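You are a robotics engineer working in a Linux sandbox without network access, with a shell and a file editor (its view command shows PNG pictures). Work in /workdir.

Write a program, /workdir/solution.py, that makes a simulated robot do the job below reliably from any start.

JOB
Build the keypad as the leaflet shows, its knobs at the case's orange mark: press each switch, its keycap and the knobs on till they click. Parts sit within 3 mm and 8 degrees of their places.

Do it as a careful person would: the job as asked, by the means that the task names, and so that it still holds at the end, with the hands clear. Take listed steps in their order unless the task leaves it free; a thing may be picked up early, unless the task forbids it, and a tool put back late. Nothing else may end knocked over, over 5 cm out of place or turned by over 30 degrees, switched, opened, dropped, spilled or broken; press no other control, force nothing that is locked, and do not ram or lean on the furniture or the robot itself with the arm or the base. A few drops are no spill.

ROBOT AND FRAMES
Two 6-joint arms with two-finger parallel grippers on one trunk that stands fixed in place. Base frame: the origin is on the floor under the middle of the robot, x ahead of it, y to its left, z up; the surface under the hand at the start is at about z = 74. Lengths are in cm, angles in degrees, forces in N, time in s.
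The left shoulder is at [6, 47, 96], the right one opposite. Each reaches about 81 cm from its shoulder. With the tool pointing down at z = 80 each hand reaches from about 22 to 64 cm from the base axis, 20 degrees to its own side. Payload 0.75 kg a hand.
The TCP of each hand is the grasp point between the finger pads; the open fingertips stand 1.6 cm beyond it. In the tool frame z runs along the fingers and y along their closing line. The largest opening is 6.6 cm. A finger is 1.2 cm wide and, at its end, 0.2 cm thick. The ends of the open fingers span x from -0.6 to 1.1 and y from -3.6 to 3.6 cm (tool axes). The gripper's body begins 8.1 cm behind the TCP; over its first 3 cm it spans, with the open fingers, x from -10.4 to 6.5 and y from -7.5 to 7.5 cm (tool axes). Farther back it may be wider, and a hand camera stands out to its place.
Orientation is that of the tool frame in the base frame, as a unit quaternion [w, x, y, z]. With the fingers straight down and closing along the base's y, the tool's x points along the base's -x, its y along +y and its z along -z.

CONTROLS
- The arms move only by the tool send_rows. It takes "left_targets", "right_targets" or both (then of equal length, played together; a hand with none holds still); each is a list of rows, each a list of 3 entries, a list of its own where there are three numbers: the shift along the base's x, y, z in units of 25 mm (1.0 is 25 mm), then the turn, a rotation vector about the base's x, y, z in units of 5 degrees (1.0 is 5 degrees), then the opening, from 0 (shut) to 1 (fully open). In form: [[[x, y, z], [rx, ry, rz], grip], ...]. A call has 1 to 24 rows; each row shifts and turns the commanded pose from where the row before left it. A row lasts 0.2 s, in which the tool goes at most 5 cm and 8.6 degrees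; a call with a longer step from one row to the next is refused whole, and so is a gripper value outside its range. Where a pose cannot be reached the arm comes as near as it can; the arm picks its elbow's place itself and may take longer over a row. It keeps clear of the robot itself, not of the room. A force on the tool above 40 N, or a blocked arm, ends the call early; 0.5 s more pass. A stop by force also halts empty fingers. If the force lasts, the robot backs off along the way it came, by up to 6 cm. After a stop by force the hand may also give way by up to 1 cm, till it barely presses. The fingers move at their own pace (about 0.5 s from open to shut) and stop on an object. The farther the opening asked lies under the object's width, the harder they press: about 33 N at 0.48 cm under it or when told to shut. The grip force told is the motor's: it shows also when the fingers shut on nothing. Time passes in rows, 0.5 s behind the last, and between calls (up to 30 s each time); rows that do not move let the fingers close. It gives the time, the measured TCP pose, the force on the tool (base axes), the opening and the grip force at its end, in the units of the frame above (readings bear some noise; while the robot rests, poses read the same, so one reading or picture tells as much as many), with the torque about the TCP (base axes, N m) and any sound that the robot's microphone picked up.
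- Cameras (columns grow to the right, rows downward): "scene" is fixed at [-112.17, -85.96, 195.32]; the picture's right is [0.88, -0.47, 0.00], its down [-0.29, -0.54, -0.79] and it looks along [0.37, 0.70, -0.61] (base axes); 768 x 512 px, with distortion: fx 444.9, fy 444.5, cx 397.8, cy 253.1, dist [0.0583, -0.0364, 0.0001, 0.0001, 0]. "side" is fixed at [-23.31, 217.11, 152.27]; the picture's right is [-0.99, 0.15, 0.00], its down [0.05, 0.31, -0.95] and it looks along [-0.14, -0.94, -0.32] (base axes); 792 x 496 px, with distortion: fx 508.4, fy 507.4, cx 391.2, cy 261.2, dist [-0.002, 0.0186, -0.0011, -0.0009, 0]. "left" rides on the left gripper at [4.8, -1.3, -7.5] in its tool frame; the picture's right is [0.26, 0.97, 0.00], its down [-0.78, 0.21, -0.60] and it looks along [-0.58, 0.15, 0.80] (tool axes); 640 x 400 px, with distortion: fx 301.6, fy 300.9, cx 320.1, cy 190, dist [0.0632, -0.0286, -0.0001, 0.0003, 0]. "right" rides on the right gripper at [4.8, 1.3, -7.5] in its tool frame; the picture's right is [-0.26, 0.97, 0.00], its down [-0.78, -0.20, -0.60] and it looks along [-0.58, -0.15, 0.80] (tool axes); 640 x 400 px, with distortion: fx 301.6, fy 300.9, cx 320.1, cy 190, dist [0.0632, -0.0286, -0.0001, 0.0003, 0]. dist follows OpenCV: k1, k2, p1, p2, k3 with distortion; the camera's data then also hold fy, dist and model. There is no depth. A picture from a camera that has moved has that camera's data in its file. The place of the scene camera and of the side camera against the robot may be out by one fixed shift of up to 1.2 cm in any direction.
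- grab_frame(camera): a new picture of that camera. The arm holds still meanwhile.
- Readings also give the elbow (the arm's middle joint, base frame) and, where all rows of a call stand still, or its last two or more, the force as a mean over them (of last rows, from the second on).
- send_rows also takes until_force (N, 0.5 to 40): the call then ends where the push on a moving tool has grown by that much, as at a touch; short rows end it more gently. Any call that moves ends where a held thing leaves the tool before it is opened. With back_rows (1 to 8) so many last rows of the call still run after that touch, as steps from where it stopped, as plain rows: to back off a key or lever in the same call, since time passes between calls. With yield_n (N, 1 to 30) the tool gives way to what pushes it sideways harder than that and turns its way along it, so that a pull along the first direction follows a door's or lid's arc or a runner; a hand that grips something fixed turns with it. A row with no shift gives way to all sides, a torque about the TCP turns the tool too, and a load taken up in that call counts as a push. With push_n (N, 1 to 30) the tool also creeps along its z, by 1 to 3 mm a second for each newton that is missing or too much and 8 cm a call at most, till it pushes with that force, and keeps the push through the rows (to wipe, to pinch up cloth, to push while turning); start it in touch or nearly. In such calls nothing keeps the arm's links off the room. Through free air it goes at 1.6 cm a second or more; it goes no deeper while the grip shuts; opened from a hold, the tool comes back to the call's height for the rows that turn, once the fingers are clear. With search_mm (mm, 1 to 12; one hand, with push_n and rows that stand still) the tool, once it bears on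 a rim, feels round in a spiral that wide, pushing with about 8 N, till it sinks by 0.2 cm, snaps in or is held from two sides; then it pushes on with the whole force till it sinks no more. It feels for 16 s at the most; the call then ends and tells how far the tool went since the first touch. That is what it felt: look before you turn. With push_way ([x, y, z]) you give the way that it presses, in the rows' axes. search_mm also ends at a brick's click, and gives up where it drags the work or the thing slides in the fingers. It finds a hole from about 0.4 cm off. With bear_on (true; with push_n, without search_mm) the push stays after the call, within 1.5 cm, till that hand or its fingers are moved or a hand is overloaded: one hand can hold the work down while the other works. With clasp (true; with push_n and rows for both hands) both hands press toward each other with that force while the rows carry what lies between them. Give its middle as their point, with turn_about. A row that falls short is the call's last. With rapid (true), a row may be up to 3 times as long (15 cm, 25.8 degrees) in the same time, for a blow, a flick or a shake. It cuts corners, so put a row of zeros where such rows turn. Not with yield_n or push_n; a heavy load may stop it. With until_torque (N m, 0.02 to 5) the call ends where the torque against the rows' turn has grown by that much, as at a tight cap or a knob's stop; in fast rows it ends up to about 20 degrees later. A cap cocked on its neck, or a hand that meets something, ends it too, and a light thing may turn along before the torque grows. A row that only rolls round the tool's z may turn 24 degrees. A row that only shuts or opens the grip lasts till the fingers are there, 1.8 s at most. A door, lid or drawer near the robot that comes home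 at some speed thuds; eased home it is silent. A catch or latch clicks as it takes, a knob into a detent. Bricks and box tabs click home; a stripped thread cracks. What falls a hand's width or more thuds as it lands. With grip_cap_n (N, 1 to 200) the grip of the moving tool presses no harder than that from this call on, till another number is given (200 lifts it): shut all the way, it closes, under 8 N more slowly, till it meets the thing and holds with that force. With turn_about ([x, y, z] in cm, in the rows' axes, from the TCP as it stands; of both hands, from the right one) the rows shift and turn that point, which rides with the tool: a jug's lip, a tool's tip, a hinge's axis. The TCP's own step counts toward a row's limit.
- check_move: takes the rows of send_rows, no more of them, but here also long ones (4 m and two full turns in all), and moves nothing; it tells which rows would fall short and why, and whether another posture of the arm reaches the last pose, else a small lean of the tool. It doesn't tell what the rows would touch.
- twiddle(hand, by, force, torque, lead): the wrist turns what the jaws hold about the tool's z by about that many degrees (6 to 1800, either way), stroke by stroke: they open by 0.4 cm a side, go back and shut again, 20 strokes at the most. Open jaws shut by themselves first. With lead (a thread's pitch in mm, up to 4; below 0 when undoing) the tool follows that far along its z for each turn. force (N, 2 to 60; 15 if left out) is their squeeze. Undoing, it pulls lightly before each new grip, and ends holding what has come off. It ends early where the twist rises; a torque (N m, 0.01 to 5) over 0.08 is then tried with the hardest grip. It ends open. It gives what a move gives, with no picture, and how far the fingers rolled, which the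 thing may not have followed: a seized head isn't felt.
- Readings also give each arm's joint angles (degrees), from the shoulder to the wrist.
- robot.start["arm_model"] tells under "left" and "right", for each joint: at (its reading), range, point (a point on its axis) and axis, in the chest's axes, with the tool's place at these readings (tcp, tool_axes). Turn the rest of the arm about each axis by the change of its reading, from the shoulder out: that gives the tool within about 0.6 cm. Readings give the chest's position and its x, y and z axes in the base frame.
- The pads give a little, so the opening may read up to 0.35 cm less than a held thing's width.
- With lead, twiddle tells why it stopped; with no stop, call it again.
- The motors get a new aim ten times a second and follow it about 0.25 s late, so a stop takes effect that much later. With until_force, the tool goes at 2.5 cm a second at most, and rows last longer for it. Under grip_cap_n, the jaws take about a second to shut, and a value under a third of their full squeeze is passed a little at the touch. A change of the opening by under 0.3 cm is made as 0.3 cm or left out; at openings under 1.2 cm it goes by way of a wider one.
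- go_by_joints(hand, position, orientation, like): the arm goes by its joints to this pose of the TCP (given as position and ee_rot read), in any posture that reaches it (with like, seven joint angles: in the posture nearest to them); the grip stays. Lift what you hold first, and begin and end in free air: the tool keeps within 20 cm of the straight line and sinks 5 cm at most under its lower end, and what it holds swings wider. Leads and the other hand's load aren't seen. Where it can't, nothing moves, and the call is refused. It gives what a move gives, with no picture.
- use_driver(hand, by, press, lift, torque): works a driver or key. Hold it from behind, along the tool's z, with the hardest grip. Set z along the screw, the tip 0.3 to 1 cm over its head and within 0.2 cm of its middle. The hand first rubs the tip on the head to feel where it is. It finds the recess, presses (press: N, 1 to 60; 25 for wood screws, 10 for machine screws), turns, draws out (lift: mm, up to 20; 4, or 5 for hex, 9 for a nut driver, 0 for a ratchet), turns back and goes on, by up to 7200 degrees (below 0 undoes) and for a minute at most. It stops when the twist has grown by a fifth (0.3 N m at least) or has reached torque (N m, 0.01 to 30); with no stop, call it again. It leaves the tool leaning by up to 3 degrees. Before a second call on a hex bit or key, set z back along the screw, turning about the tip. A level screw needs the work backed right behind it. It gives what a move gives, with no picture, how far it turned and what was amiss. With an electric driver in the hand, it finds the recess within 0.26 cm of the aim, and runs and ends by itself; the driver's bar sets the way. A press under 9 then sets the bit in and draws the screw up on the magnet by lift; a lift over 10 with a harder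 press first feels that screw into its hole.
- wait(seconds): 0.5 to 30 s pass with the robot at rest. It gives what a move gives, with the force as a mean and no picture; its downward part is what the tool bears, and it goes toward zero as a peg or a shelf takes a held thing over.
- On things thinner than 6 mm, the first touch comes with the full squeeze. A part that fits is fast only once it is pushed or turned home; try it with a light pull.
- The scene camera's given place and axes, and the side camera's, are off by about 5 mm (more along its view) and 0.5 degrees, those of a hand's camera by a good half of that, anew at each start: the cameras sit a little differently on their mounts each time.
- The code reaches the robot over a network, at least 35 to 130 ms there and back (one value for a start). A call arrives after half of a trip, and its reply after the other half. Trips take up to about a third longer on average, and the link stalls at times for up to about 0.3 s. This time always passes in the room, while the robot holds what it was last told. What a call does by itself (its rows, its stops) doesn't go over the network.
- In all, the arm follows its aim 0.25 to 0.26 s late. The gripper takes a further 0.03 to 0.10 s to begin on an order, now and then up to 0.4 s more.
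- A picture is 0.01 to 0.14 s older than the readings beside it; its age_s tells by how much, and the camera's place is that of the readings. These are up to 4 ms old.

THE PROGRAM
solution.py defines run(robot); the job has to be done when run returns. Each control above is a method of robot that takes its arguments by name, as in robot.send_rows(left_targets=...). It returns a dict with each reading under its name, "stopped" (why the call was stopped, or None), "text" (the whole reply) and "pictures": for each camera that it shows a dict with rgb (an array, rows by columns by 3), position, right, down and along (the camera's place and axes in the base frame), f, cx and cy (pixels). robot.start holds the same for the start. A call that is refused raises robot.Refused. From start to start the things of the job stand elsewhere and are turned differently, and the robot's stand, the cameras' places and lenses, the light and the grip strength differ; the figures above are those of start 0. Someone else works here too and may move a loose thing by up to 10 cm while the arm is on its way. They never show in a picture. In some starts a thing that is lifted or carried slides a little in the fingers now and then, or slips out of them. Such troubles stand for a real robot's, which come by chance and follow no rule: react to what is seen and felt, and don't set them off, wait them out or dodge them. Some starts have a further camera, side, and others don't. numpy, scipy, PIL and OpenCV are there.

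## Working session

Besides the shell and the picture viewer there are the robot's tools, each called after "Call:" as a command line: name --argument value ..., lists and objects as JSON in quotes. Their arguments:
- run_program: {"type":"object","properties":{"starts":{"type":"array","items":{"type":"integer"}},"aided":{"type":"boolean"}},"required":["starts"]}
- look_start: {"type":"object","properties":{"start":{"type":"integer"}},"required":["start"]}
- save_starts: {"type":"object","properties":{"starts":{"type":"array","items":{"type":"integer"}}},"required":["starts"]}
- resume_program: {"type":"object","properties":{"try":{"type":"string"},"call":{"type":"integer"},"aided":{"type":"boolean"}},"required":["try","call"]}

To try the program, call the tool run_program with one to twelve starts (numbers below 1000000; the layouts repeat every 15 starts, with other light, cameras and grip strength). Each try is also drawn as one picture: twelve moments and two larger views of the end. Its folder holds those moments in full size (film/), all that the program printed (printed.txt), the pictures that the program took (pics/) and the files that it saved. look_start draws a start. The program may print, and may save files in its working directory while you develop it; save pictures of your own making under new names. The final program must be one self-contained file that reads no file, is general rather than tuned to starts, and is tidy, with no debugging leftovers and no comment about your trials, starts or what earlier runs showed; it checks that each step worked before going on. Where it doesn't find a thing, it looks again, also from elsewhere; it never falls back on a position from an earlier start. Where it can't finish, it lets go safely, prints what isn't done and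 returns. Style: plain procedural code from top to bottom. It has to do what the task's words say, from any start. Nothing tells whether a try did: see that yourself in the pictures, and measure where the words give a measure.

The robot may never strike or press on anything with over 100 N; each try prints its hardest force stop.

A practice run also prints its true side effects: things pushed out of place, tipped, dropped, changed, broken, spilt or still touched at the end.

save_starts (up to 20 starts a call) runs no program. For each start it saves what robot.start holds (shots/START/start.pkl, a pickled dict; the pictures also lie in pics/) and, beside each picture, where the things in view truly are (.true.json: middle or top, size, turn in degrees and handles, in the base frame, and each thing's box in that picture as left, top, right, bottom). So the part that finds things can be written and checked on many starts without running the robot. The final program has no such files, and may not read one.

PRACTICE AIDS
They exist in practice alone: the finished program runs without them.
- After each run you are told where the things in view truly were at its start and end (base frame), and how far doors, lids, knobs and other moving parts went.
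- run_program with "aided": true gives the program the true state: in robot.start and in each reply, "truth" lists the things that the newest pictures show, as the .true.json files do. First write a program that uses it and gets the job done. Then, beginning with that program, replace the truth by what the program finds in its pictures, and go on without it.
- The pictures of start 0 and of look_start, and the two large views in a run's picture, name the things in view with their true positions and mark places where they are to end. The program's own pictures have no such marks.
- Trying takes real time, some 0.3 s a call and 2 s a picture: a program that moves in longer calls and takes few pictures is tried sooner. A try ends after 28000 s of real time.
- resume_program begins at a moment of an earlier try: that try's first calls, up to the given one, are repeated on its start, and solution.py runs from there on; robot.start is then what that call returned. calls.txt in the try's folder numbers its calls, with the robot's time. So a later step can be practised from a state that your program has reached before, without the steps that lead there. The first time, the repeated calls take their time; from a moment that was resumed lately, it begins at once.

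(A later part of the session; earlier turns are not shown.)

View /workdir/v/a.png

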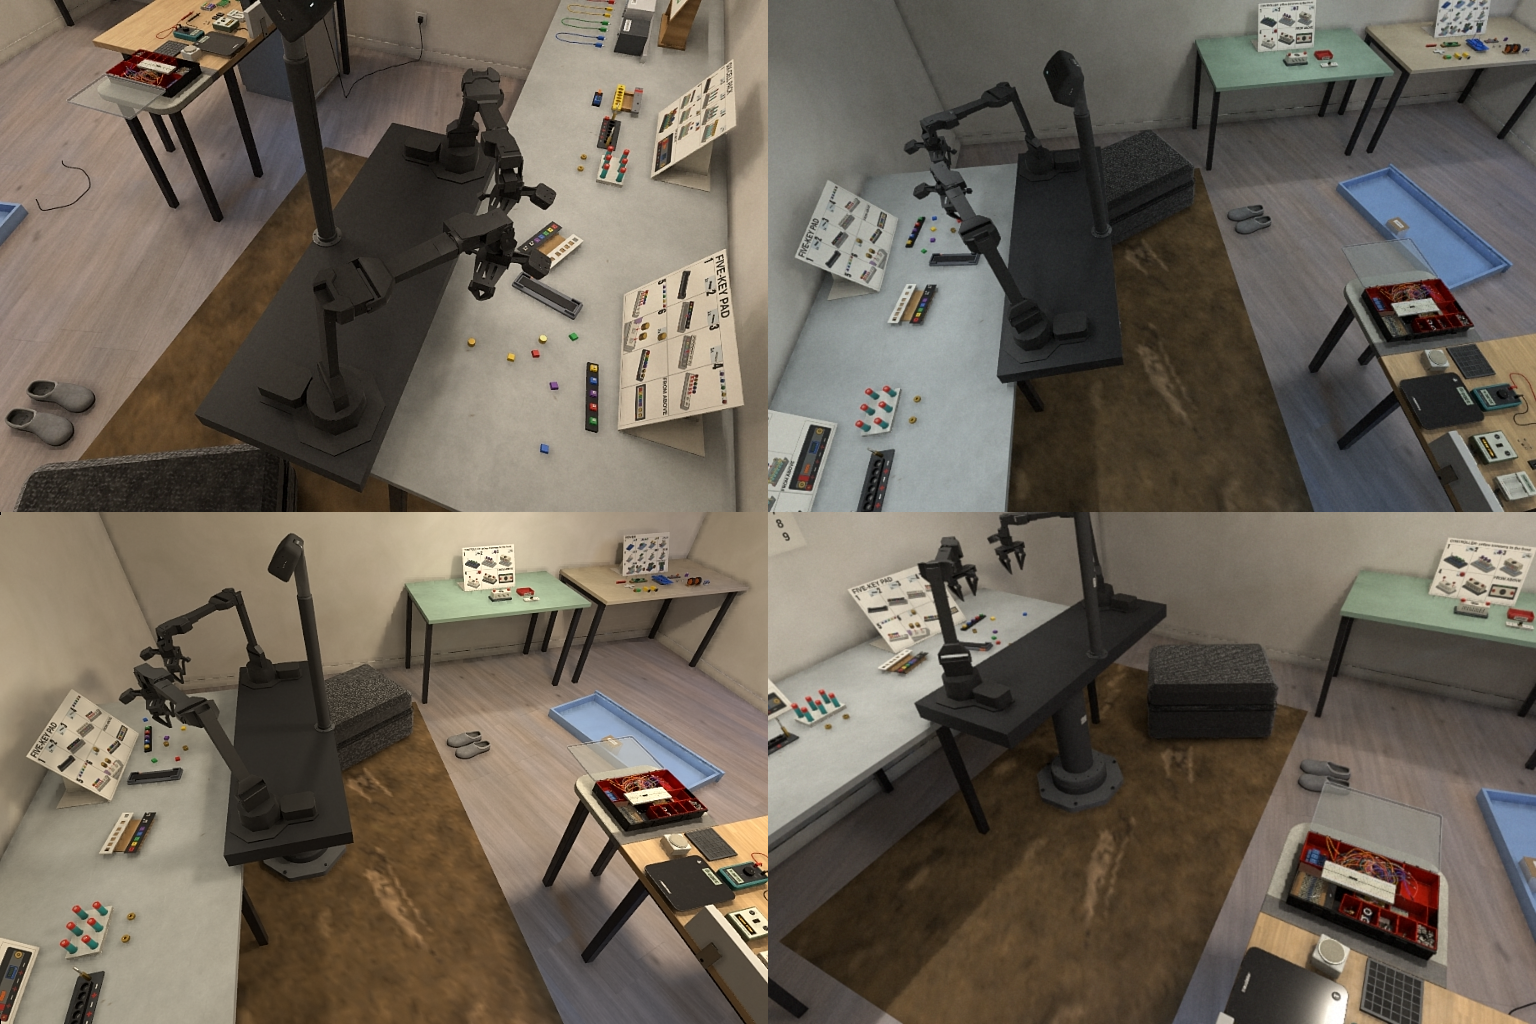

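View /workdir/v/b.png

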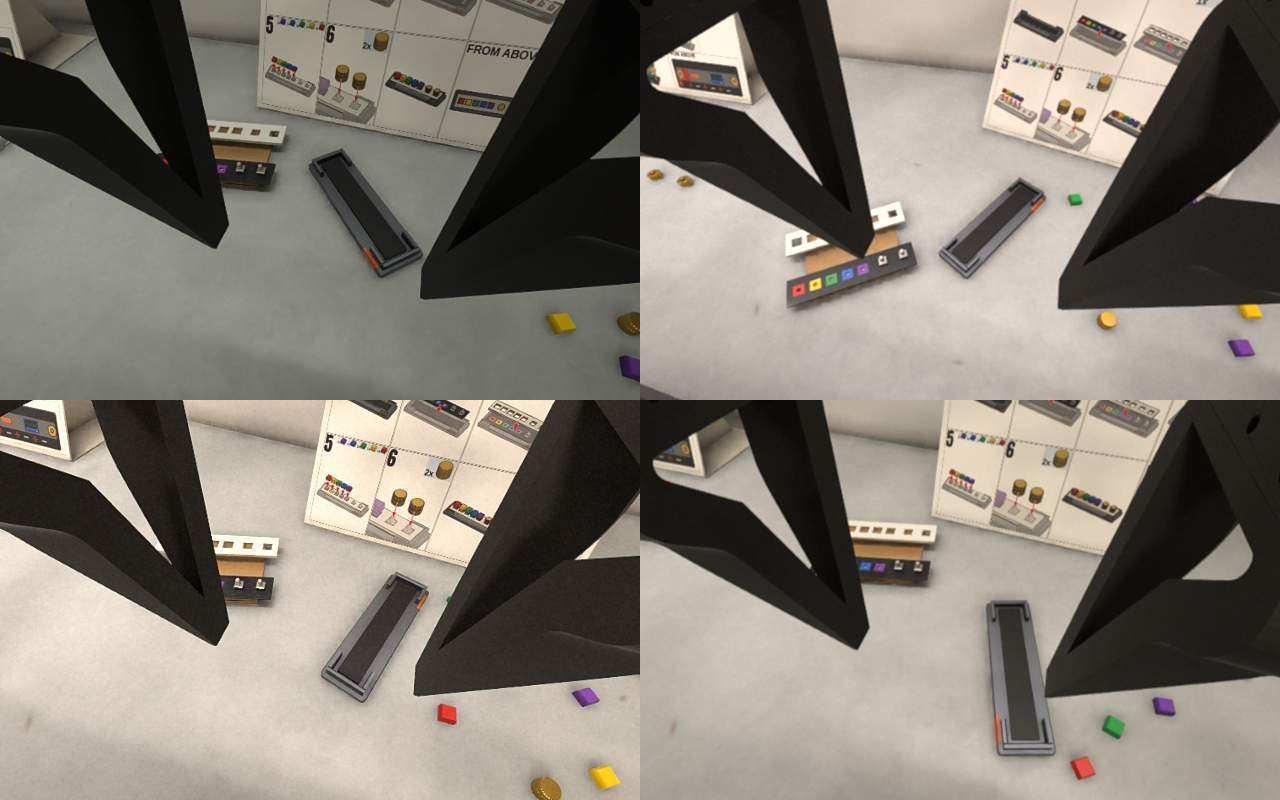

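```bash
cd /workdir; cat > solution.py <<'EOF'
import numpy as np, pickle
from scipy.spatial.transform import Rotation as Rot
DOWN=np.array([[-1.,0,0],[0,1,0],[0,0,-1]])
def R_of(q): return Rot.from_quat([q[1],q[2],q[3],q[0]]).as_matrix()
def rz(a): return Rot.from_euler('z',a,degrees=True).as_matrix()
def ry(a): return Rot.from_euler('y',a,degrees=True).as_matrix()
def run(robot):
    last=robot.start
    cmd={h:[np.array(last[h+'_position']),R_of(last[h+'_ee_rot'])] for h in('left','right')}
    def move(h,p,R,g=1.0):
        p=np.array(p,float)
        d=p-cmd[h][0]; rv=Rot.from_matrix(R@cmd[h][1].T).as_rotvec(degrees=True)
        n=int(max(1,np.ceil(np.linalg.norm(d)/3),np.ceil(np.linalg.norm(rv)/7)))
        rows=[[list(d/n/2.5),list(rv/n/5),g]]*n
        r=robot.send_rows(**{h+'_targets':rows})
        cmd[h]=[p,R]
        print(h,'cmd',p,'err',np.round(np.array(r[h+'_position'])-p,2),np.round(Rot.from_matrix(R_of(r[h+'_ee_rot'])@R.T).as_rotvec(degrees=True),2),r[h+'_ft_force'],r['stopped'],r['time_s'],list(r.get('pictures',{})))
        return r
    r=move('left',[42,8,98],ry(-25)@DOWN)
    print(r['text']); print(r.keys())
    r=robot.grab_frame(camera='left'); print(r['text']); print(r.keys())
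    move('left',[58,8,98],rz(-15)@ry(-25)@DOWN); robot.grab_frame(camera='left')
    move('left',[58,8,89],rz(-15)@ry(-25)@DOWN); robot.grab_frame(camera='left')
    move('left',[48,8,86],DOWN); robot.grab_frame(camera='left')
    move('left',[50.3,6.7,81],rz(57)@DOWN); robot.grab_frame(camera='left')
    move('left',[50.3,6.7,81],rz(-33)@DOWN); robot.grab_frame(camera='left')
    move('left',[44,30,86],rz(-22)@DOWN); robot.grab_frame(camera='left')
    move('left',[46,30,82],rz(-22)@DOWN); robot.grab_frame(camera='left')
    move('left',[42.5,31.4,82],rz(-112)@DOWN); robot.grab_frame(camera='left')
    move('left',[50,28.4,82],rz(-112)@DOWN); robot.grab_frame(camera='left')
    move('left',[50,28.4,82],rz(-112)@DOWN,0.3); robot.grab_frame(camera='left')
    move('left',[50,28.4,82],rz(-112)@DOWN,0.0); robot.grab_frame(camera='left')
    move('left',[35,35,95],DOWN)
    move('right',[58,-10,98],rz(15)@ry(-25)@DOWN); robot.grab_frame(camera='right')
    move('right',[58,-10,89],rz(15)@ry(-25)@DOWN); robot.grab_frame(camera='right')
    move('right',[58,-16.4,84],DOWN); robot.grab_frame(camera='right')
    move('right',[60.7,-16.4,80],rz(-5)@DOWN); robot.grab_frame(camera='right')
    move('right',[45.8,-17,79],rz(-5)@DOWN); robot.grab_frame(camera='right')
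    move('right',[34.7,-15.3,79],rz(-5)@DOWN); r=robot.grab_frame(camera='right')
    print(r.get('truth'))
EOF
```

```text
(no output)
```

Call:
run_program --starts '[0]' --aided true

```text
start 0: the program ran to its end; ended at 37 s after 37 calls; force stops 0; side effects: none; picture: runs/002_start0/film.png
truly, at the start (base frame, cm): keypad case middle [50.3, 6.7, 75.1], turned -123.0 degrees; keypad board middle [42.5, 31.4, 76.7], turned -112.0 degrees; switch plate middle [50.0, 28.4, 76.0], turned -112.0 degrees; red key switch middle [60.4, -20.0, 75.6], turned -95.0 degrees; yellow key switch middle [61.3, -9.3, 75.6], turned -95.0 degrees; green key switch middle [60.1, -23.6, 75.6], turned -95.0 degrees; blue key switch middle [61.0, -12.8, 75.6], turned -95.0 degrees; purple key switch middle [60.7, -16.4, 75.6], turned -95.0 degrees; red keycap middle [47.4, -10.3, 74.5], turned 129.0 degrees; yellow keycap middle [51.5, -11.9, 74.5], turned 167.0 degrees; green keycap middle [53.9, -6.8, 74.5], turned -24.0 degrees; blue keycap middle [54.4, -22.9, 74.5], turned 54.0 degrees; purple keycap middle [45.8, -17.0, 74.5], turned -3.0 degrees; brass knob middle [34.7, -15.3, 74.8], turned -86.0 degrees; brass knob middle [36.2, -21.8, 74.8], turned -85.0 degrees; switch holder middle [60.7, -16.4, 74.4], turned -95.0 degrees
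truly, at the end (base frame, cm): keypad case middle [50.3, 6.7, 75.1], turned -123.0 degrees; keypad board middle [42.5, 31.4, 76.7], turned -112.0 degrees; switch plate middle [50.0, 28.4, 76.0], turned -112.0 degrees; red key switch middle [60.4, -20.0, 75.6], turned -95.0 degrees; yellow key switch middle [61.3, -9.3, 75.6], turned -95.0 degrees; green key switch middle [60.1, -23.6, 75.6], turned -95.0 degrees; blue key switch middle [61.0, -12.8, 75.6], turned -95.0 degrees; purple key switch middle [60.7, -16.4, 75.6], turned -95.0 degrees; red keycap middle [47.4, -10.3, 74.5], turned 129.0 degrees; yellow keycap middle [51.5, -11.9, 74.5], turned 167.0 degrees; green keycap middle [53.9, -6.8, 74.5], turned -24.0 degrees; blue keycap middle [54.4, -22.9, 74.5], turned 54.0 degrees; purple keycap middle [45.8, -17.0, 74.5], turned -3.0 degrees; brass knob middle [34.7, -15.3, 74.8], turned -86.0 degrees; brass knob middle [36.2, -21.8, 74.8], turned -85.0 degrees; plate rest middle [46.2, 29.9, 74.9], turned -112.0 degrees
 None 32.9 []
right cmd [ 60.7 -16.4  80. ] err [-3.26 -0.02  1.87] [-0.53  1.06  5.23] [10.3, 6.6, -4.2] None 33.9 []
right cmd [ 45.8 -17.   79. ] err [-2.98 -0.42  2.74] [-0.22  0.24  4.77] [10.7, 8.2, -3.6] None 35.8 []
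right cmd [ 34.7 -15.3  79. ] err [-3.25 -0.65  2.74] [-1.33  0.98  4.66] [5.6, 5.5, -5.5] None 37.3 []
[{'name': 'keypad case', 'centre': [50.3, 6.7, 75.1], 'size': [20.0, 6.2, 2.2], 'yaw': -123.0, 'tilt': 0, 'foot_top_z': [74.0, 76.2]}, {'name': 'keypad board', 'centre': [42.5, 31.4, 76.7], 'size': [18.0, 4.0, 1.8], 'yaw': -112.0, 'tilt': 0, 'foot_top_z': [75.8, 77.5]}, {'name': 'switch plate', 'centre': [50.0, 28.4, 76.0], 'size': [18.0, 4.0, 0.5], 'yaw': -112.0, 'tilt': 0, 'foot_top_z': [75.8, 76.3]}, {'name': 'red key switch', 'centre': [60.4, -20.0, 75.6], 'size': [1.6, 1.6, 1.8], 'yaw': -95.0, 'tilt': 0, 'foot_top_z': [74.7, 76.5]}, {'name': 'yellow key switch', 'centre': [61.3, -9.3, 75.6], 'size': [1.6, 1.6, 1.8], 'yaw': -95.0, 'tilt': 0, 'foot_top_z': [74.7, 76.5]}, {'name': 'green key switch', 'centre': [60.1, -23.6, 75.6], 'size': [1.6, 1.6, 1.8], 'yaw': -95.0, 'tilt': 0, 'foot_top_z': [74.7, 76.5]}, {'name': 'blue key switch', 'centre': [61.0, -12.8, 75.6], 'size': [1.6, 1.6, 1.8], 'yaw': -95.0, 'tilt': 0, 'foot_top_z': [74.7, 76.5]}, {'name': 'purple key switch', 'centre': [60.7, -16.4, 75.6], 'size': [1.6, 1.6, 1.8], 'yaw': -95.0, 'tilt': 0, 'foot_top_z': [74.7, 76.5]}, {'name': 'red keycap', 'centre': [47.4, -10.3, 74.5], 'size': [1.8, 1.8, 1.1], 'yaw': 129.0, 'tilt': 0, 'foot_top_z': [74.0, 75.1]}, {'name': 'yellow keycap', 'centre': [51.5, -11.9, 74.5], 'size': [1.8, 1.8, 1.1], 'yaw': 167.0, 'tilt': 0, 'foot_top_z': [74.0, 75.1]}, {'name': 'green keycap', 'centre': [53.9, -6.8, 74.5], 'size': [1.8, 1.8, 1.1], 'yaw': -24.0, 'tilt': 0, 'foot_top_z': [74.0, 75.1]}, {'name': 'blue keycap', 'centre': [54.4, -22.9, 74.5], 'size': [1.8, 1.8, 1.1], 'yaw': 54.0, 'tilt': 0, 'foot_top_z': [74.0, 75.1]}, {'name': 'purple keycap', 'centre': [45.8, -17.0, 74.5], 'size':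 [1.8, 1.8, 1.1], 'yaw': -3.0, 'tilt': 0, 'foot_top_z': [74.0, 75.1]}, {'name': 'brass knob', 'centre': [34.7, -15.3, 74.8], 'size': [2.0, 2.0, 1.6], 'yaw': -86.0, 'tilt': 0, 'foot_top_z': [74.0, 75.6]}, {'name': 'brass knob', 'centre': [36.2, -21.8, 74.8], 'size': [2.0, 2.0, 1.6], 'yaw': -85.0, 'tilt': 0, 'foot_top_z': [74.0, 75.6]}, {'name': 'plate rest', 'centre': [46.2, 29.9, 74.9], 'size': [14.0, 11.0, 1.8], 'yaw': -112.0, 'tilt': 0, 'foot_top_z': [74.0, 75.8]}]
```

```bash
cd /workdir; ls -R runs/002_start0; cut -c1-300 runs/002_start0/printed.txt; head -20 runs/002_start0/calls.txt | cut -c1-300
```

```text
runs/002_start0:
calls.txt
film
film.png
pics
printed.txt
solution.py

runs/002_start0/film:
00_0s.png
01_5s.png
02_5s.png
03_13s.png
04_13s.png
05_20s.png
06_20s.png
07_28s.png
08_28s.png
09_33s.png
10_33s.png
11_37s.png

runs/002_start0/pics:
000_left.json
000_left.png
000_right.json
000_right.png
000_scene.json
000_scene.png
000_side.json
000_side.png
002_left.json
002_left.png
004_left.json
004_left.png
007_left.json
007_left.png
009_left.json
009_left.png
011_left.json
011_left.png
014_left.json
014_left.png
016_left.json
016_left.png
018_left.json
018_left.png
021_left.json
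021_left.png
023_left.json
023_left.png
025_left.json
025_left.png
027_left.json
027_left.png
031_right.json
031_right.png
033_right.json
033_right.png
036_right.json
036_right.png
038_right.json
038_right.png
040_right.json
040_right.png
042_right.json
042_right.png
left cmd [42.  8. 98.] err [-0.01  0.04  0.84] [-0.68  0.04 -0.62] [-0.7, -1.2, 5.3] None 1.8 []
time_s: 1.8
left_position: [41.99, 8.04, 98.84]
left_ee_rot: [0.216, 0.004, 0.976, -0.007]
left_ft_force: [-0.7, -1.2, 5.3]
left_torque: [0.16, 0.21, 0.09]
left_gripper_width: 6.59
left_gripper_force: 0.0
left_joint angles: [54.5, 24.2, 0.0, 73.4, -21.1, 68.0, 59.5]
left_elbow: [16.3, 32.61, 120.9]
right_position: [39.71, -22.36, 100.82]
right_ee_rot: [-0.004, 0.0, 1.0, -0.003]
right_ft_force: [-1.9, -1.1, -0.9]
right_torque: [0.06, -0.11, 0.01]
right_gripper_width: 6.59
right_gripper_force: 0.0
right_joint angles: [36.2, 12.3, 0.0, 84.0, 0.0, 84.5, 36.1]
right_elbow: [15.8, -39.8, 124.09]
left joints allow a turn about the tool's z of: [230.0, -110.0]
chest position: [-0.0, -0.01, 95.99]
chest axes: [[1.0, 0.0, 0.0], [0.0, 1.0, 0.0], [0.0, 0.0, 1.0]]
dict_keys(['stopped', 'text', 'time_s', 'left_position', 'left_ee_rot', 'left_ft_force', 'left_torque', 'left_gripper_width', 'left_gripper_force', 'left_joint angles', 'left_elbow', 'right_position', 'right_ee_rot', 'right_ft_force', 'right_torque', 'right_gripper_width', 'right_gripper_force', 'ri
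taken
dict_keys(['stopped', 'text', 'taken', 'truth', 'pictures'])
left cmd [58.  8. 98.] err [-0.4   0.18  0.13] [-0.48  0.49 -0.07] [-15.4, 13.0, -3.6] None 3.8 []
left cmd [58.  8. 89.] err [-0.49  0.49 -2.04] [ 0.71  2.44 -0.57] [19.5, -17.9, -2.1] None 5.1 []
left cmd [48.  8. 86.] err [-0.04  0.47 -1.05] [0.23 0.57 0.  ] [7.3, -4.8, -1.4] None 7.0 []
left cmd [50.3  6.7 81. ] err [-0.19  0.33  0.13] [ 0.58 -0.6  -0.38] [-20.2, 18.8, 0.2] None 9.5 []
left cmd [50.3  6.7 81. ] err [-0.26  0.32  0.01] [-0.32  0.93  0.12] [-8.1, 6.8, 2.9] None 13.0 []
left cmd [44. 30. 86.] err [-0.19  0.13 -0.62] [-0.28  2.16 -0.04] [12.6, -6.7, -3.1] None 15.5 []
left cmd [46. 30. 82.] err [-0.4   0.23  0.62] [-0.75  0.96 -0.01] [-11.3, 4.1, 2.1] None 16.6 []
left cmd [42.5 31.4 82. ] err [-0.53  0.56 -0.51] [0.81 3.31 0.72] [13.1, -4.5, -5.1] None 20.0 []
left cmd [50.  28.4 82. ] err [-0.44  0.43  0.47] [0.28 1.85 0.14] [-12.9, 4.7, 1.5] None 21.3 []
left cmd [50.  28.4 82. ] err [-0.34  0.38  0.42] [0.4  2.07 0.14] [-13.2, 5.3, 0.8] None 22.4 []
left cmd [50.  28.4 82. ] err [-0.31  0.38  0.41] [0.31 2.   0.24] [-4.2, 1.1, 2.9] None 23.6 []
left cmd [35. 35. 95.] err [ 0.04  0.1  -0.02] [-0.57  0.92  0.  ] [11.2, -3.6, -1.5] None 27.5 []
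right cmd [ 58. -10.  98.] err [-0.16 -0.2  -0.17] [0.11 0.56 0.11] [-12.7, -10.7, -0.6] None 29.8 []
right cmd [ 58. -10.  89.] err [-0.07  0.05  0.41] [ 0.54 -0.11  0.19] [6.2, 4.4, 5.0] None 31.2 []
right cmd [ 58.  -16.4  84. ] err [-0.53  0.03 -0.71] [-0.46  0.23  0.34] [2.4, 1.6, 1.4] None 32.9 []
right cmd [ 60.7 -16.4  80. ] err [-3.26 -0.02  1.87] [-0.53  1.06  5.23] [10.3, 6.6, -4.2] None 33.9 []
right cmd [ 45.8 -17.   79. ] err [-2.98 -0.42  2.74] [-0.22  0.24  4.77] [10.7, 8.2, -3.6] None 35.8 []
right cmd [ 34.7 -15.3  79. ] err [-3.25 -0.65  2.74] [-1.33  0.98  4.66] [5.6, 5.5, -5.5] None 37.3 []
[{'name': 'keypad case', 'centre': [50.3, 6.7, 75.1], 'size': [20.0, 6.2, 2.2], 'yaw': -123.0, 'tilt': 0, 'foot_top_z': [74.0, 76.2]}, {'name': 'keypad board', 'centre': [42.5, 31.4, 76.7], 'size': [18.0, 4.0, 1.8], 'yaw': -112.0, 'tilt': 0, 'foot_top_z': [75.8, 77.5]}, {'name': 'switch plate', 'cen
1 1.8 s send_rows
2 1.9 s grab_frame
3 3.8 s send_rows
4 3.9 s grab_frame
5 5.1 s send_rows
6 5.2 s grab_frame
7 7.0 s send_rows
8 7.1 s grab_frame
9 9.5 s send_rows
10 9.6 s grab_frame
11 13.0 s send_rows
12 13.1 s grab_frame
13 15.5 s send_rows
14 15.6 s grab_frame
15 16.6 s send_rows
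16 16.7 s grab_frame
17 20.0 s send_rows
18 20.1 s grab_frame
19 21.3 s send_rows
20 21.4 s grab_frame
```

View /workdir/runs/002_start0/film.png

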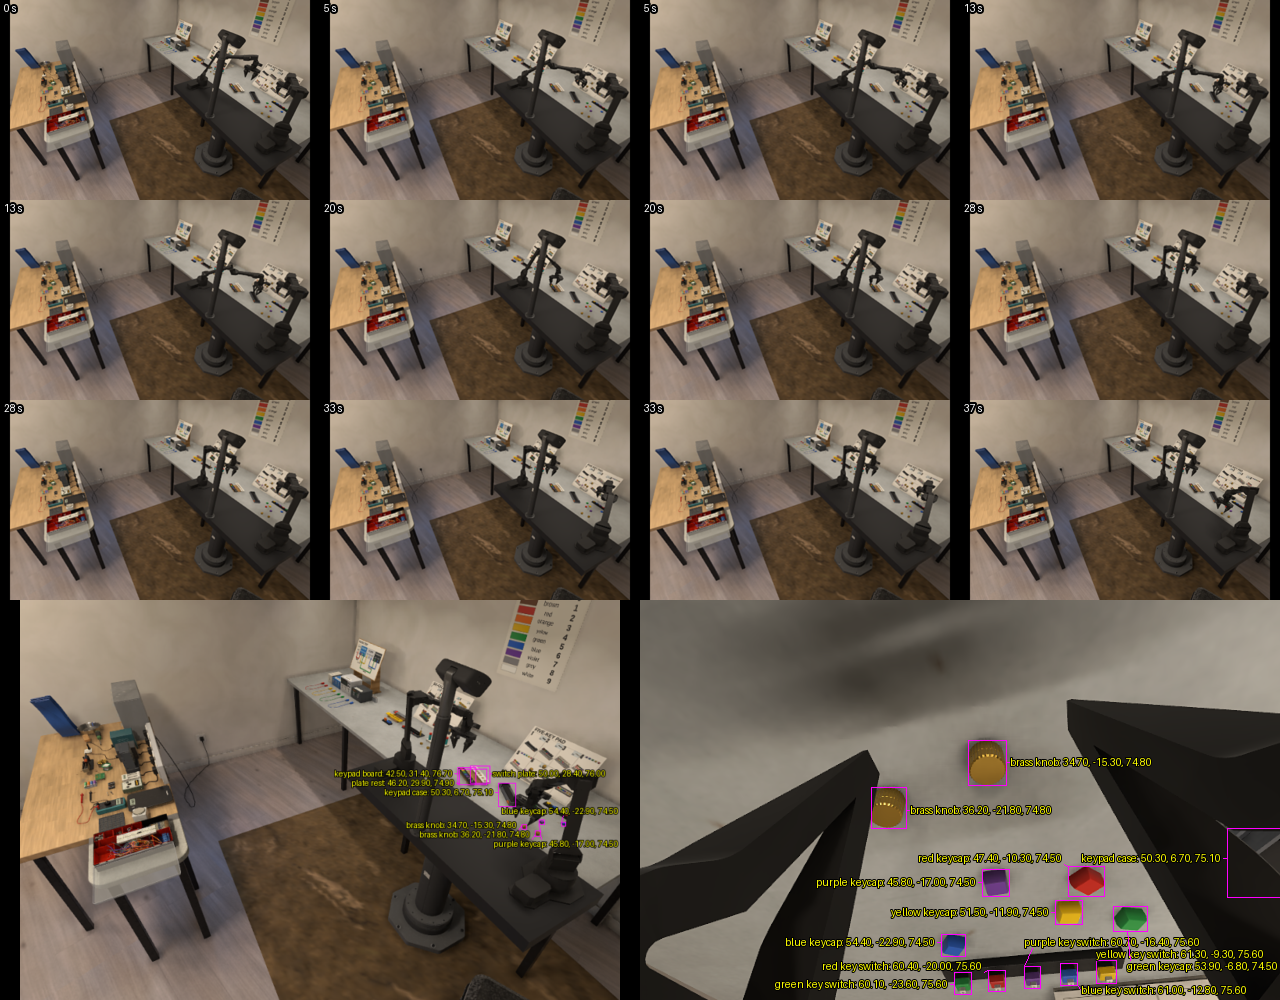

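```bash
cd /workdir; cat > mont.py <<'EOF'
import sys,cv2,numpy as np
def mont(files,out,cols=2,scale=1.0,flip=True,crop=None):
    ims=[]
    for f in files:
        im=cv2.imread(f) if isinstance(f,str) else f
        if flip: im=np.ascontiguousarray(im[::-1,::-1])
        if crop: im=im[crop[1]:crop[3],crop[0]:crop[2]]
        im=cv2.resize(im,None,fx=scale,fy=scale,interpolation=cv2.INTER_CUBIC if scale>1 else cv2.INTER_AREA)
        if isinstance(f,str): cv2.putText(im,f.split('/')[-1][:-4],(3,14),0,0.5,(0,255,255),1)
        ims.append(im)
    while len(ims)%cols: ims.append(np.zeros_like(ims[0]))
    cv2.imwrite(out,np.vstack([np.hstack(ims[i:i+cols]) for i in range(0,len(ims),cols)]))
if __name__=='__main__':
    mont(sys.argv[4:],sys.argv[1],int(sys.argv[2]),float(sys.argv[3]))
EOF
P=runs/002_start0/pics; python3 mont.py v/a.png 2 1.25 $P/002_left.png $P/004_left.png $P/007_left.png $P/031_right.png; python3 mont.py v/b.png 2 1.25 $P/009_left.png $P/011_left.png $P/014_left.png $P/016_left.png $P/018_left.png $P/021_left.png
```

```text
(no output)
```

View /workdir/v/a.png

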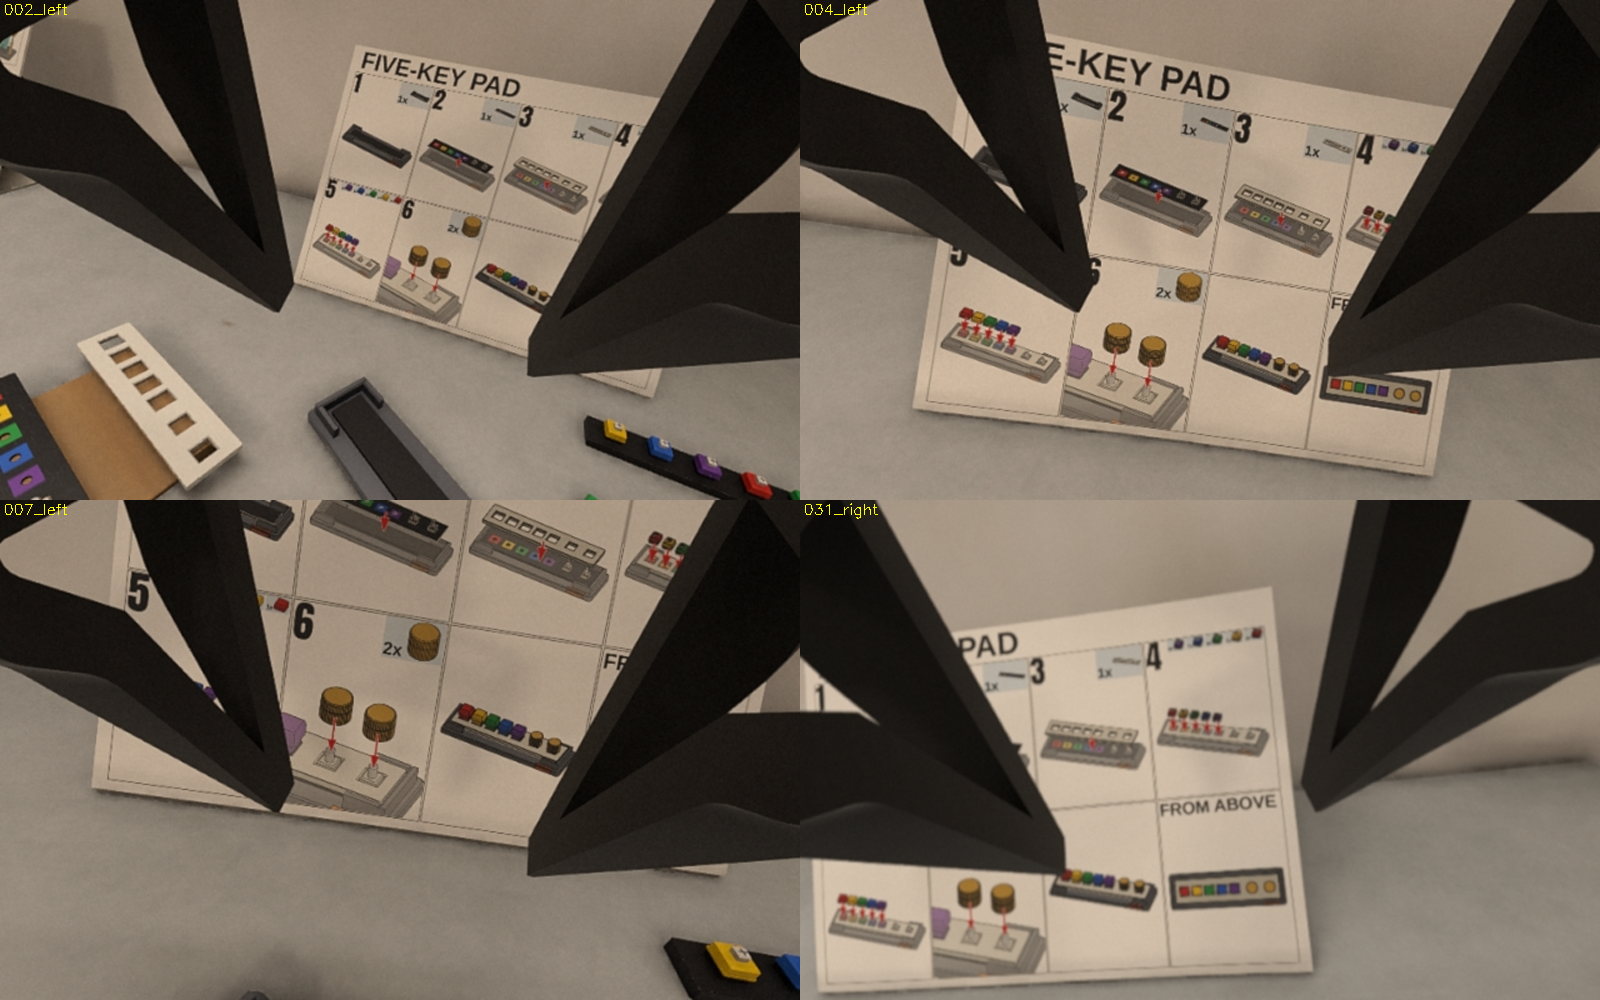

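View /workdir/v/b.png

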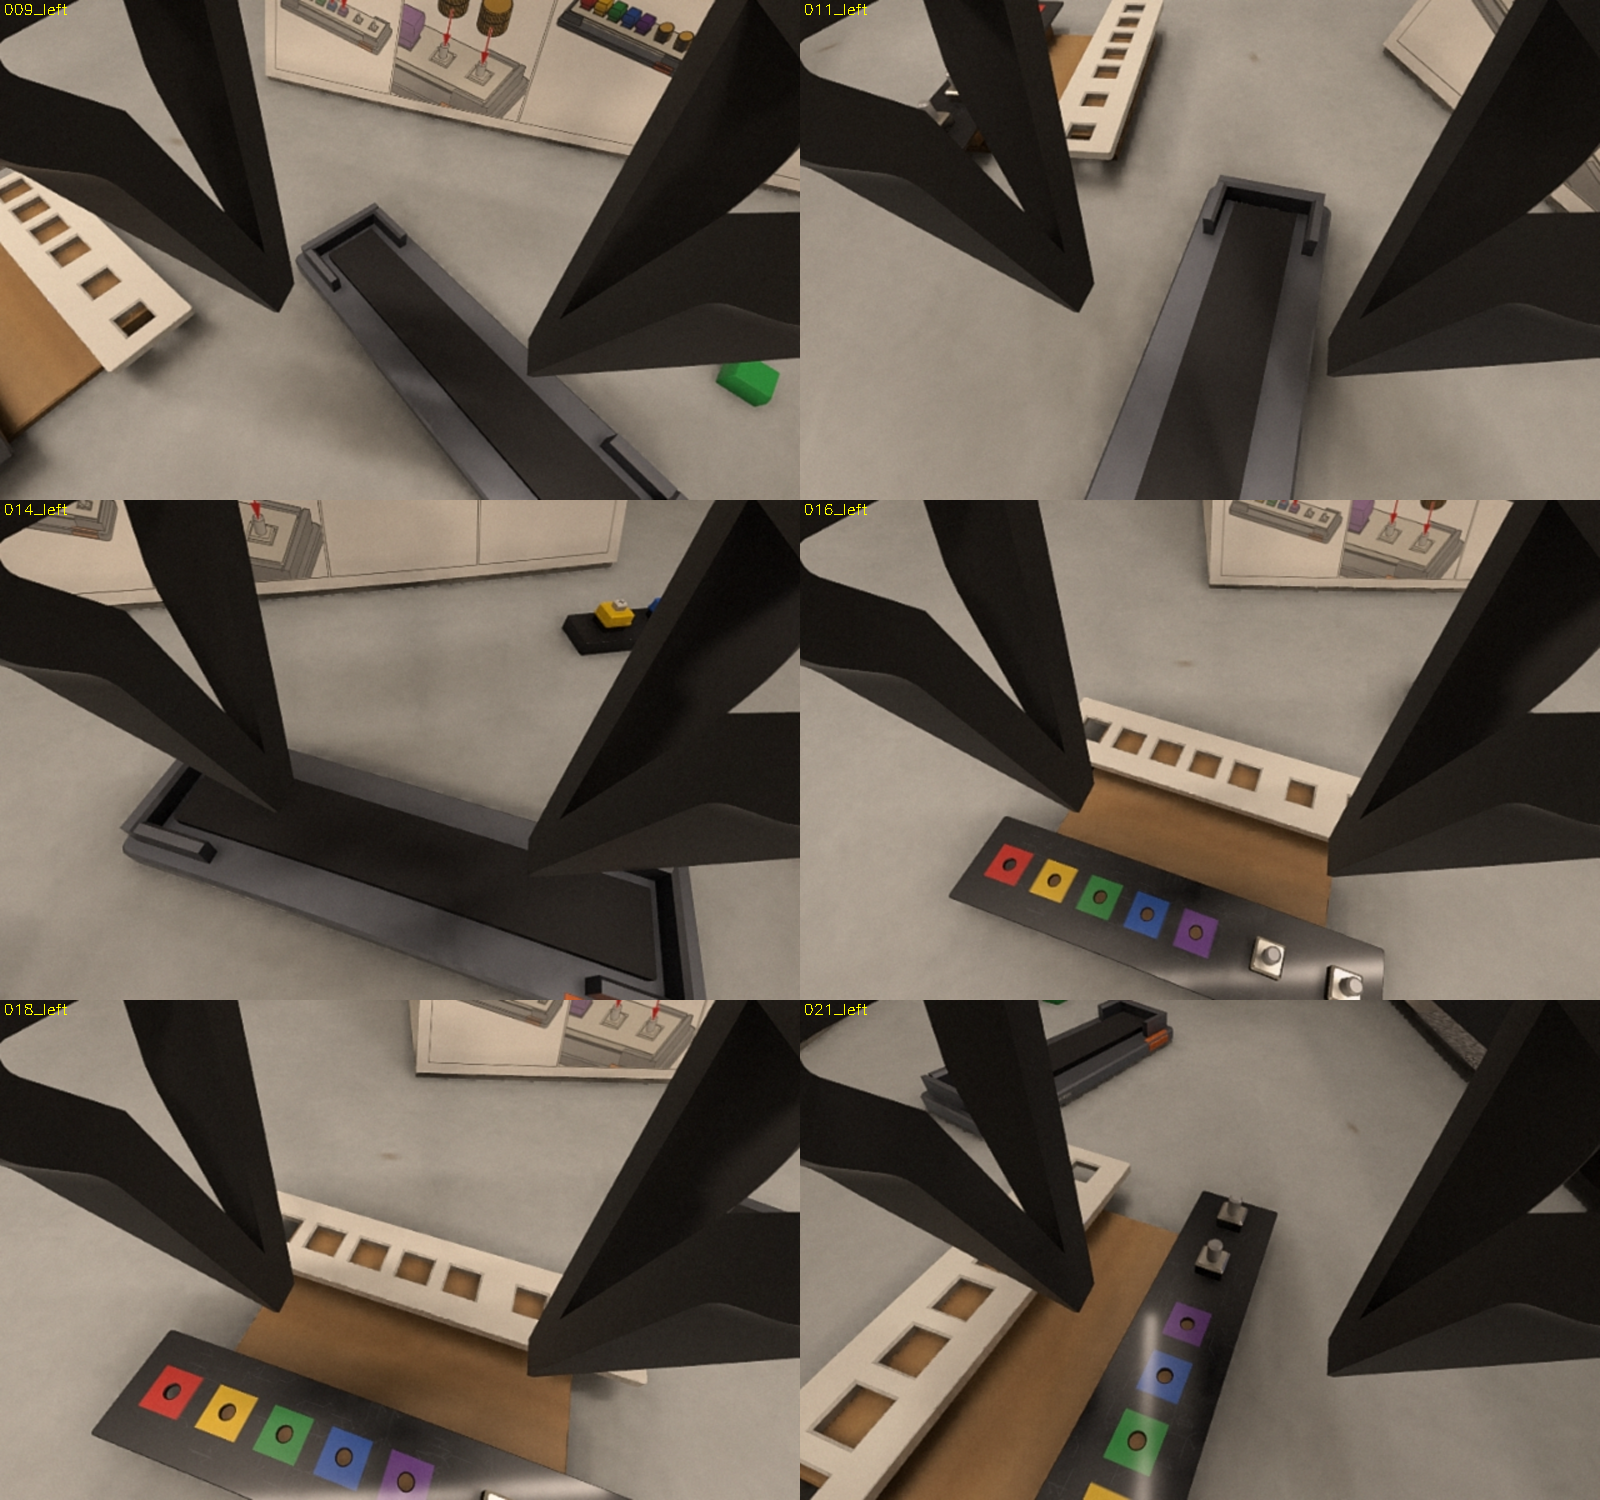

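```bash
cd /workdir; P=runs/002_start0/pics; python3 mont.py v/a.png 2 1.1 $P/023_left.png $P/025_left.png $P/027_left.png $P/036_right.png $P/038_right.png $P/040_right.png; cat runs/002_start0/calls.txt | tail -8; python3 -c "
import cv2
im=cv2.imread('shots/2/pics/000_scene.png')[130:450,400:768]
cv2.imwrite('v/b.png',cv2.resize(im,None,fx=3,fy=3,interpolation=cv2.INTER_CUBIC))"
```

```text
30 32.9 s send_rows
31 33.0 s grab_frame
32 33.9 s send_rows
33 34.0 s grab_frame
34 35.8 s send_rows
35 35.9 s grab_frame
36 37.3 s send_rows
37 37.4 s grab_frame
```

View /workdir/v/a.png

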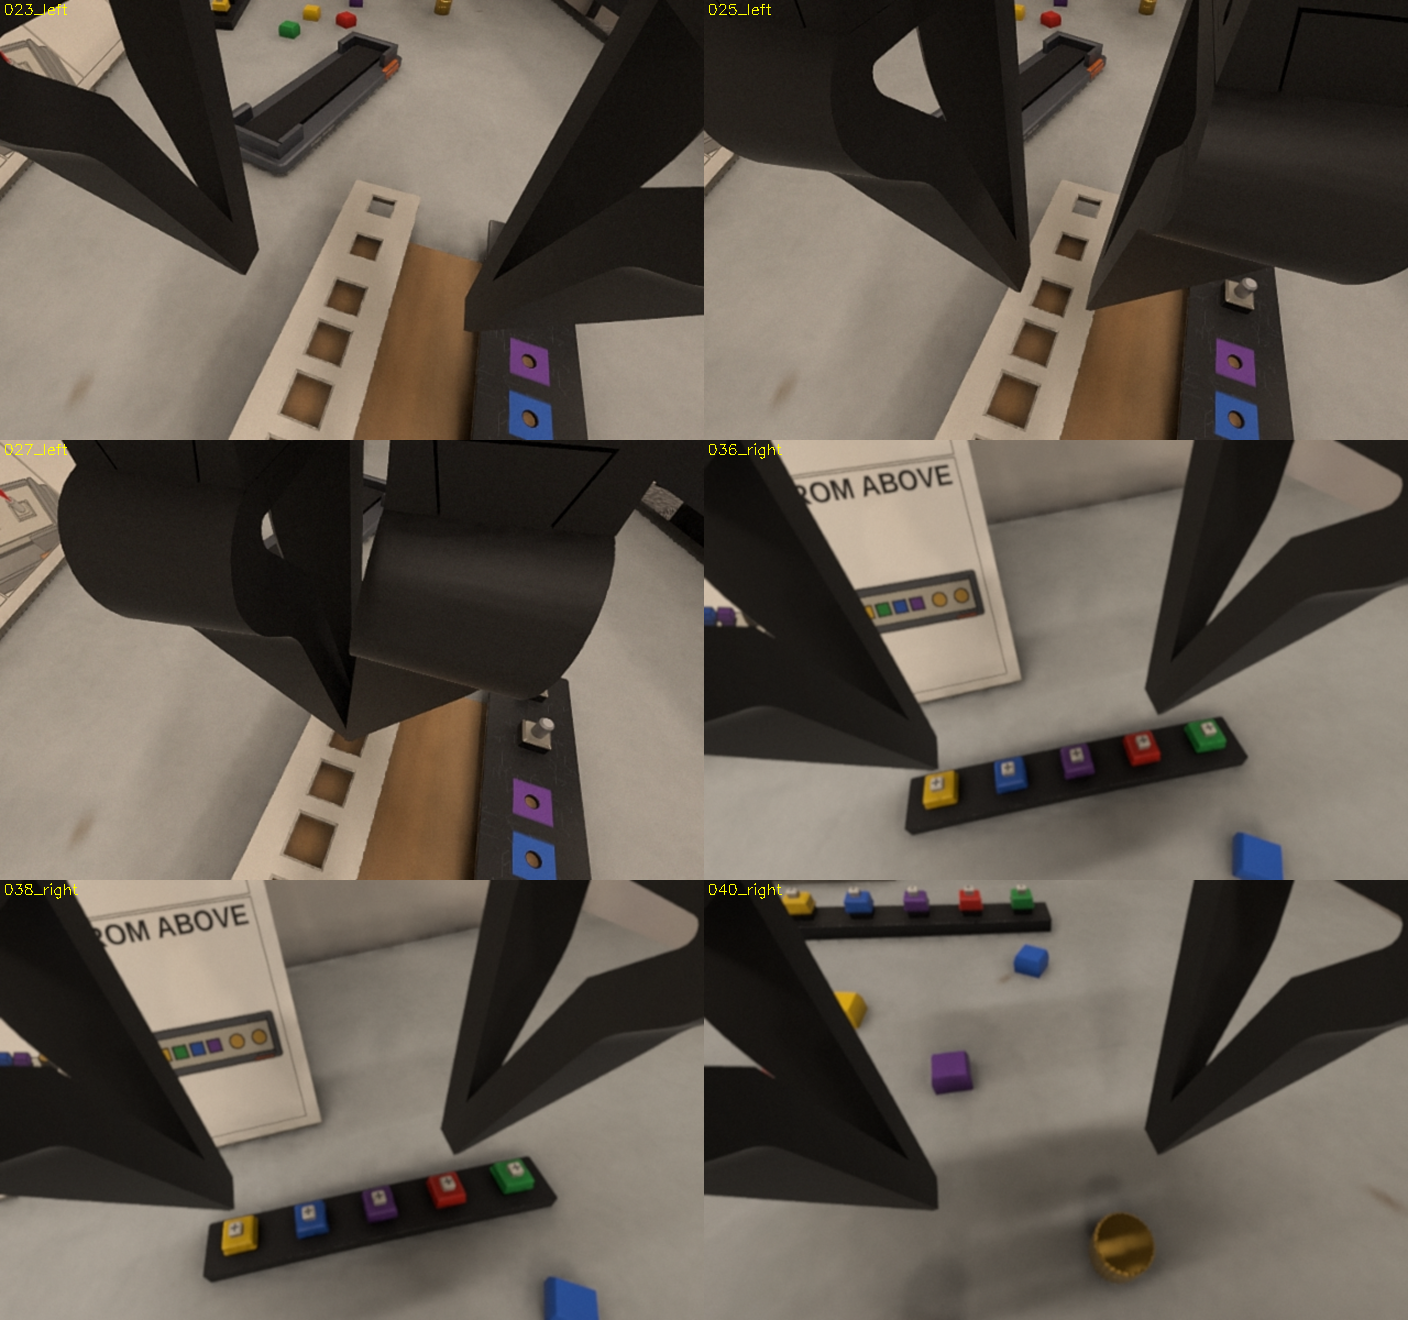

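View /workdir/v/b.png

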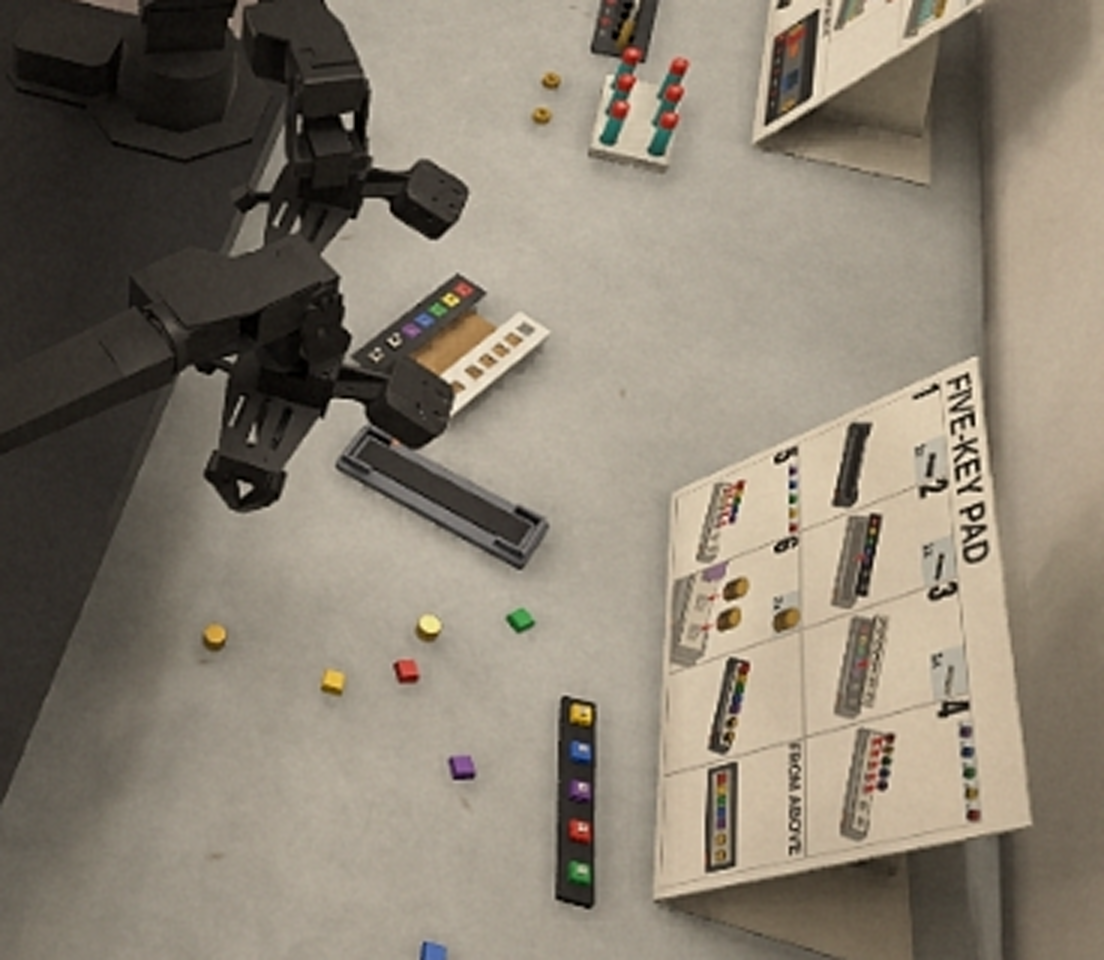

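```bash
cd /workdir; cat > solution.py <<'EOF'
import numpy as np, pickle
from scipy.spatial.transform import Rotation as Rot
DOWN=np.array([[-1.,0,0],[0,1,0],[0,0,-1]])
def R_of(q): return Rot.from_quat([q[1],q[2],q[3],q[0]]).as_matrix()
def rz(a): return Rot.from_euler('z',a,degrees=True).as_matrix()
def ry(a): return Rot.from_euler('y',a,degrees=True).as_matrix()
def run(robot):
    last=robot.start
    log=[]
    cmd={h:[np.array(last[h+'_position']),R_of(last[h+'_ee_rot'])] for h in('left','right')}
    def show(h,r,tag):
        p,R=cmd[h]
        print(tag,h,'cmd',np.round(p,2),'pos',r[h+'_position'],'err',np.round(np.array(r[h+'_position'])-p,2),np.round(Rot.from_matrix(R_of(r[h+'_ee_rot'])@R.T).as_rotvec(degrees=True),1),r[h+'_ft_force'],r['stopped'],r['time_s'])
        log.append((tag,h,p,R,{k:v for k,v in r.items() if k!='pictures'}))
    def move(h,p,R,g=1.0,step=2.0,tag='mv'):
        p=np.array(p,float)
        d=p-cmd[h][0]; rv=Rot.from_matrix(R@cmd[h][1].T).as_rotvec(degrees=True)
        n=int(max(1,np.ceil(np.linalg.norm(d)/step),np.ceil(np.linalg.norm(rv)/7)))
        rows=[[list(d/n/2.5),list(rv/n/5),g]]*n
        for i in range(0,n,24): r=robot.send_rows(**{h+'_targets':rows[i:i+24]})
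        cmd[h]=[p,R]
        show(h,r,tag)
        return r
    def wait(h,t): show(h,robot.wait(seconds=t),'wait')
    move('left',[30,30,100],DOWN)
    R=rz(70)@ry(-25)@DOWN
    h='right'
    p=np.array([32,-3,86.])
    move(h,p,R)
    for i in range(5): wait(h,0.5)
    for ax in range(3):
        e=np.eye(3)[ax]
        for s in [1]*8+[-1]*16+[1]*8:
            p=p+e*0.1*s
            move(h,p,R,tag='ax%d'%ax)
        wait(h,1)
    print(robot.check_move(right_targets=[[[12,0,0],[0,0,0],1]]))
    print(robot.check_move(right_targets=[[[-6,0,-3],[0,0,0],1]]))
    print(robot.check_move(right_targets=[[[1,0,0],[0,0,0],1]]))
    pickle.dump(log,open('log.pkl','wb'))
EOF
```

```text
(no output)
```

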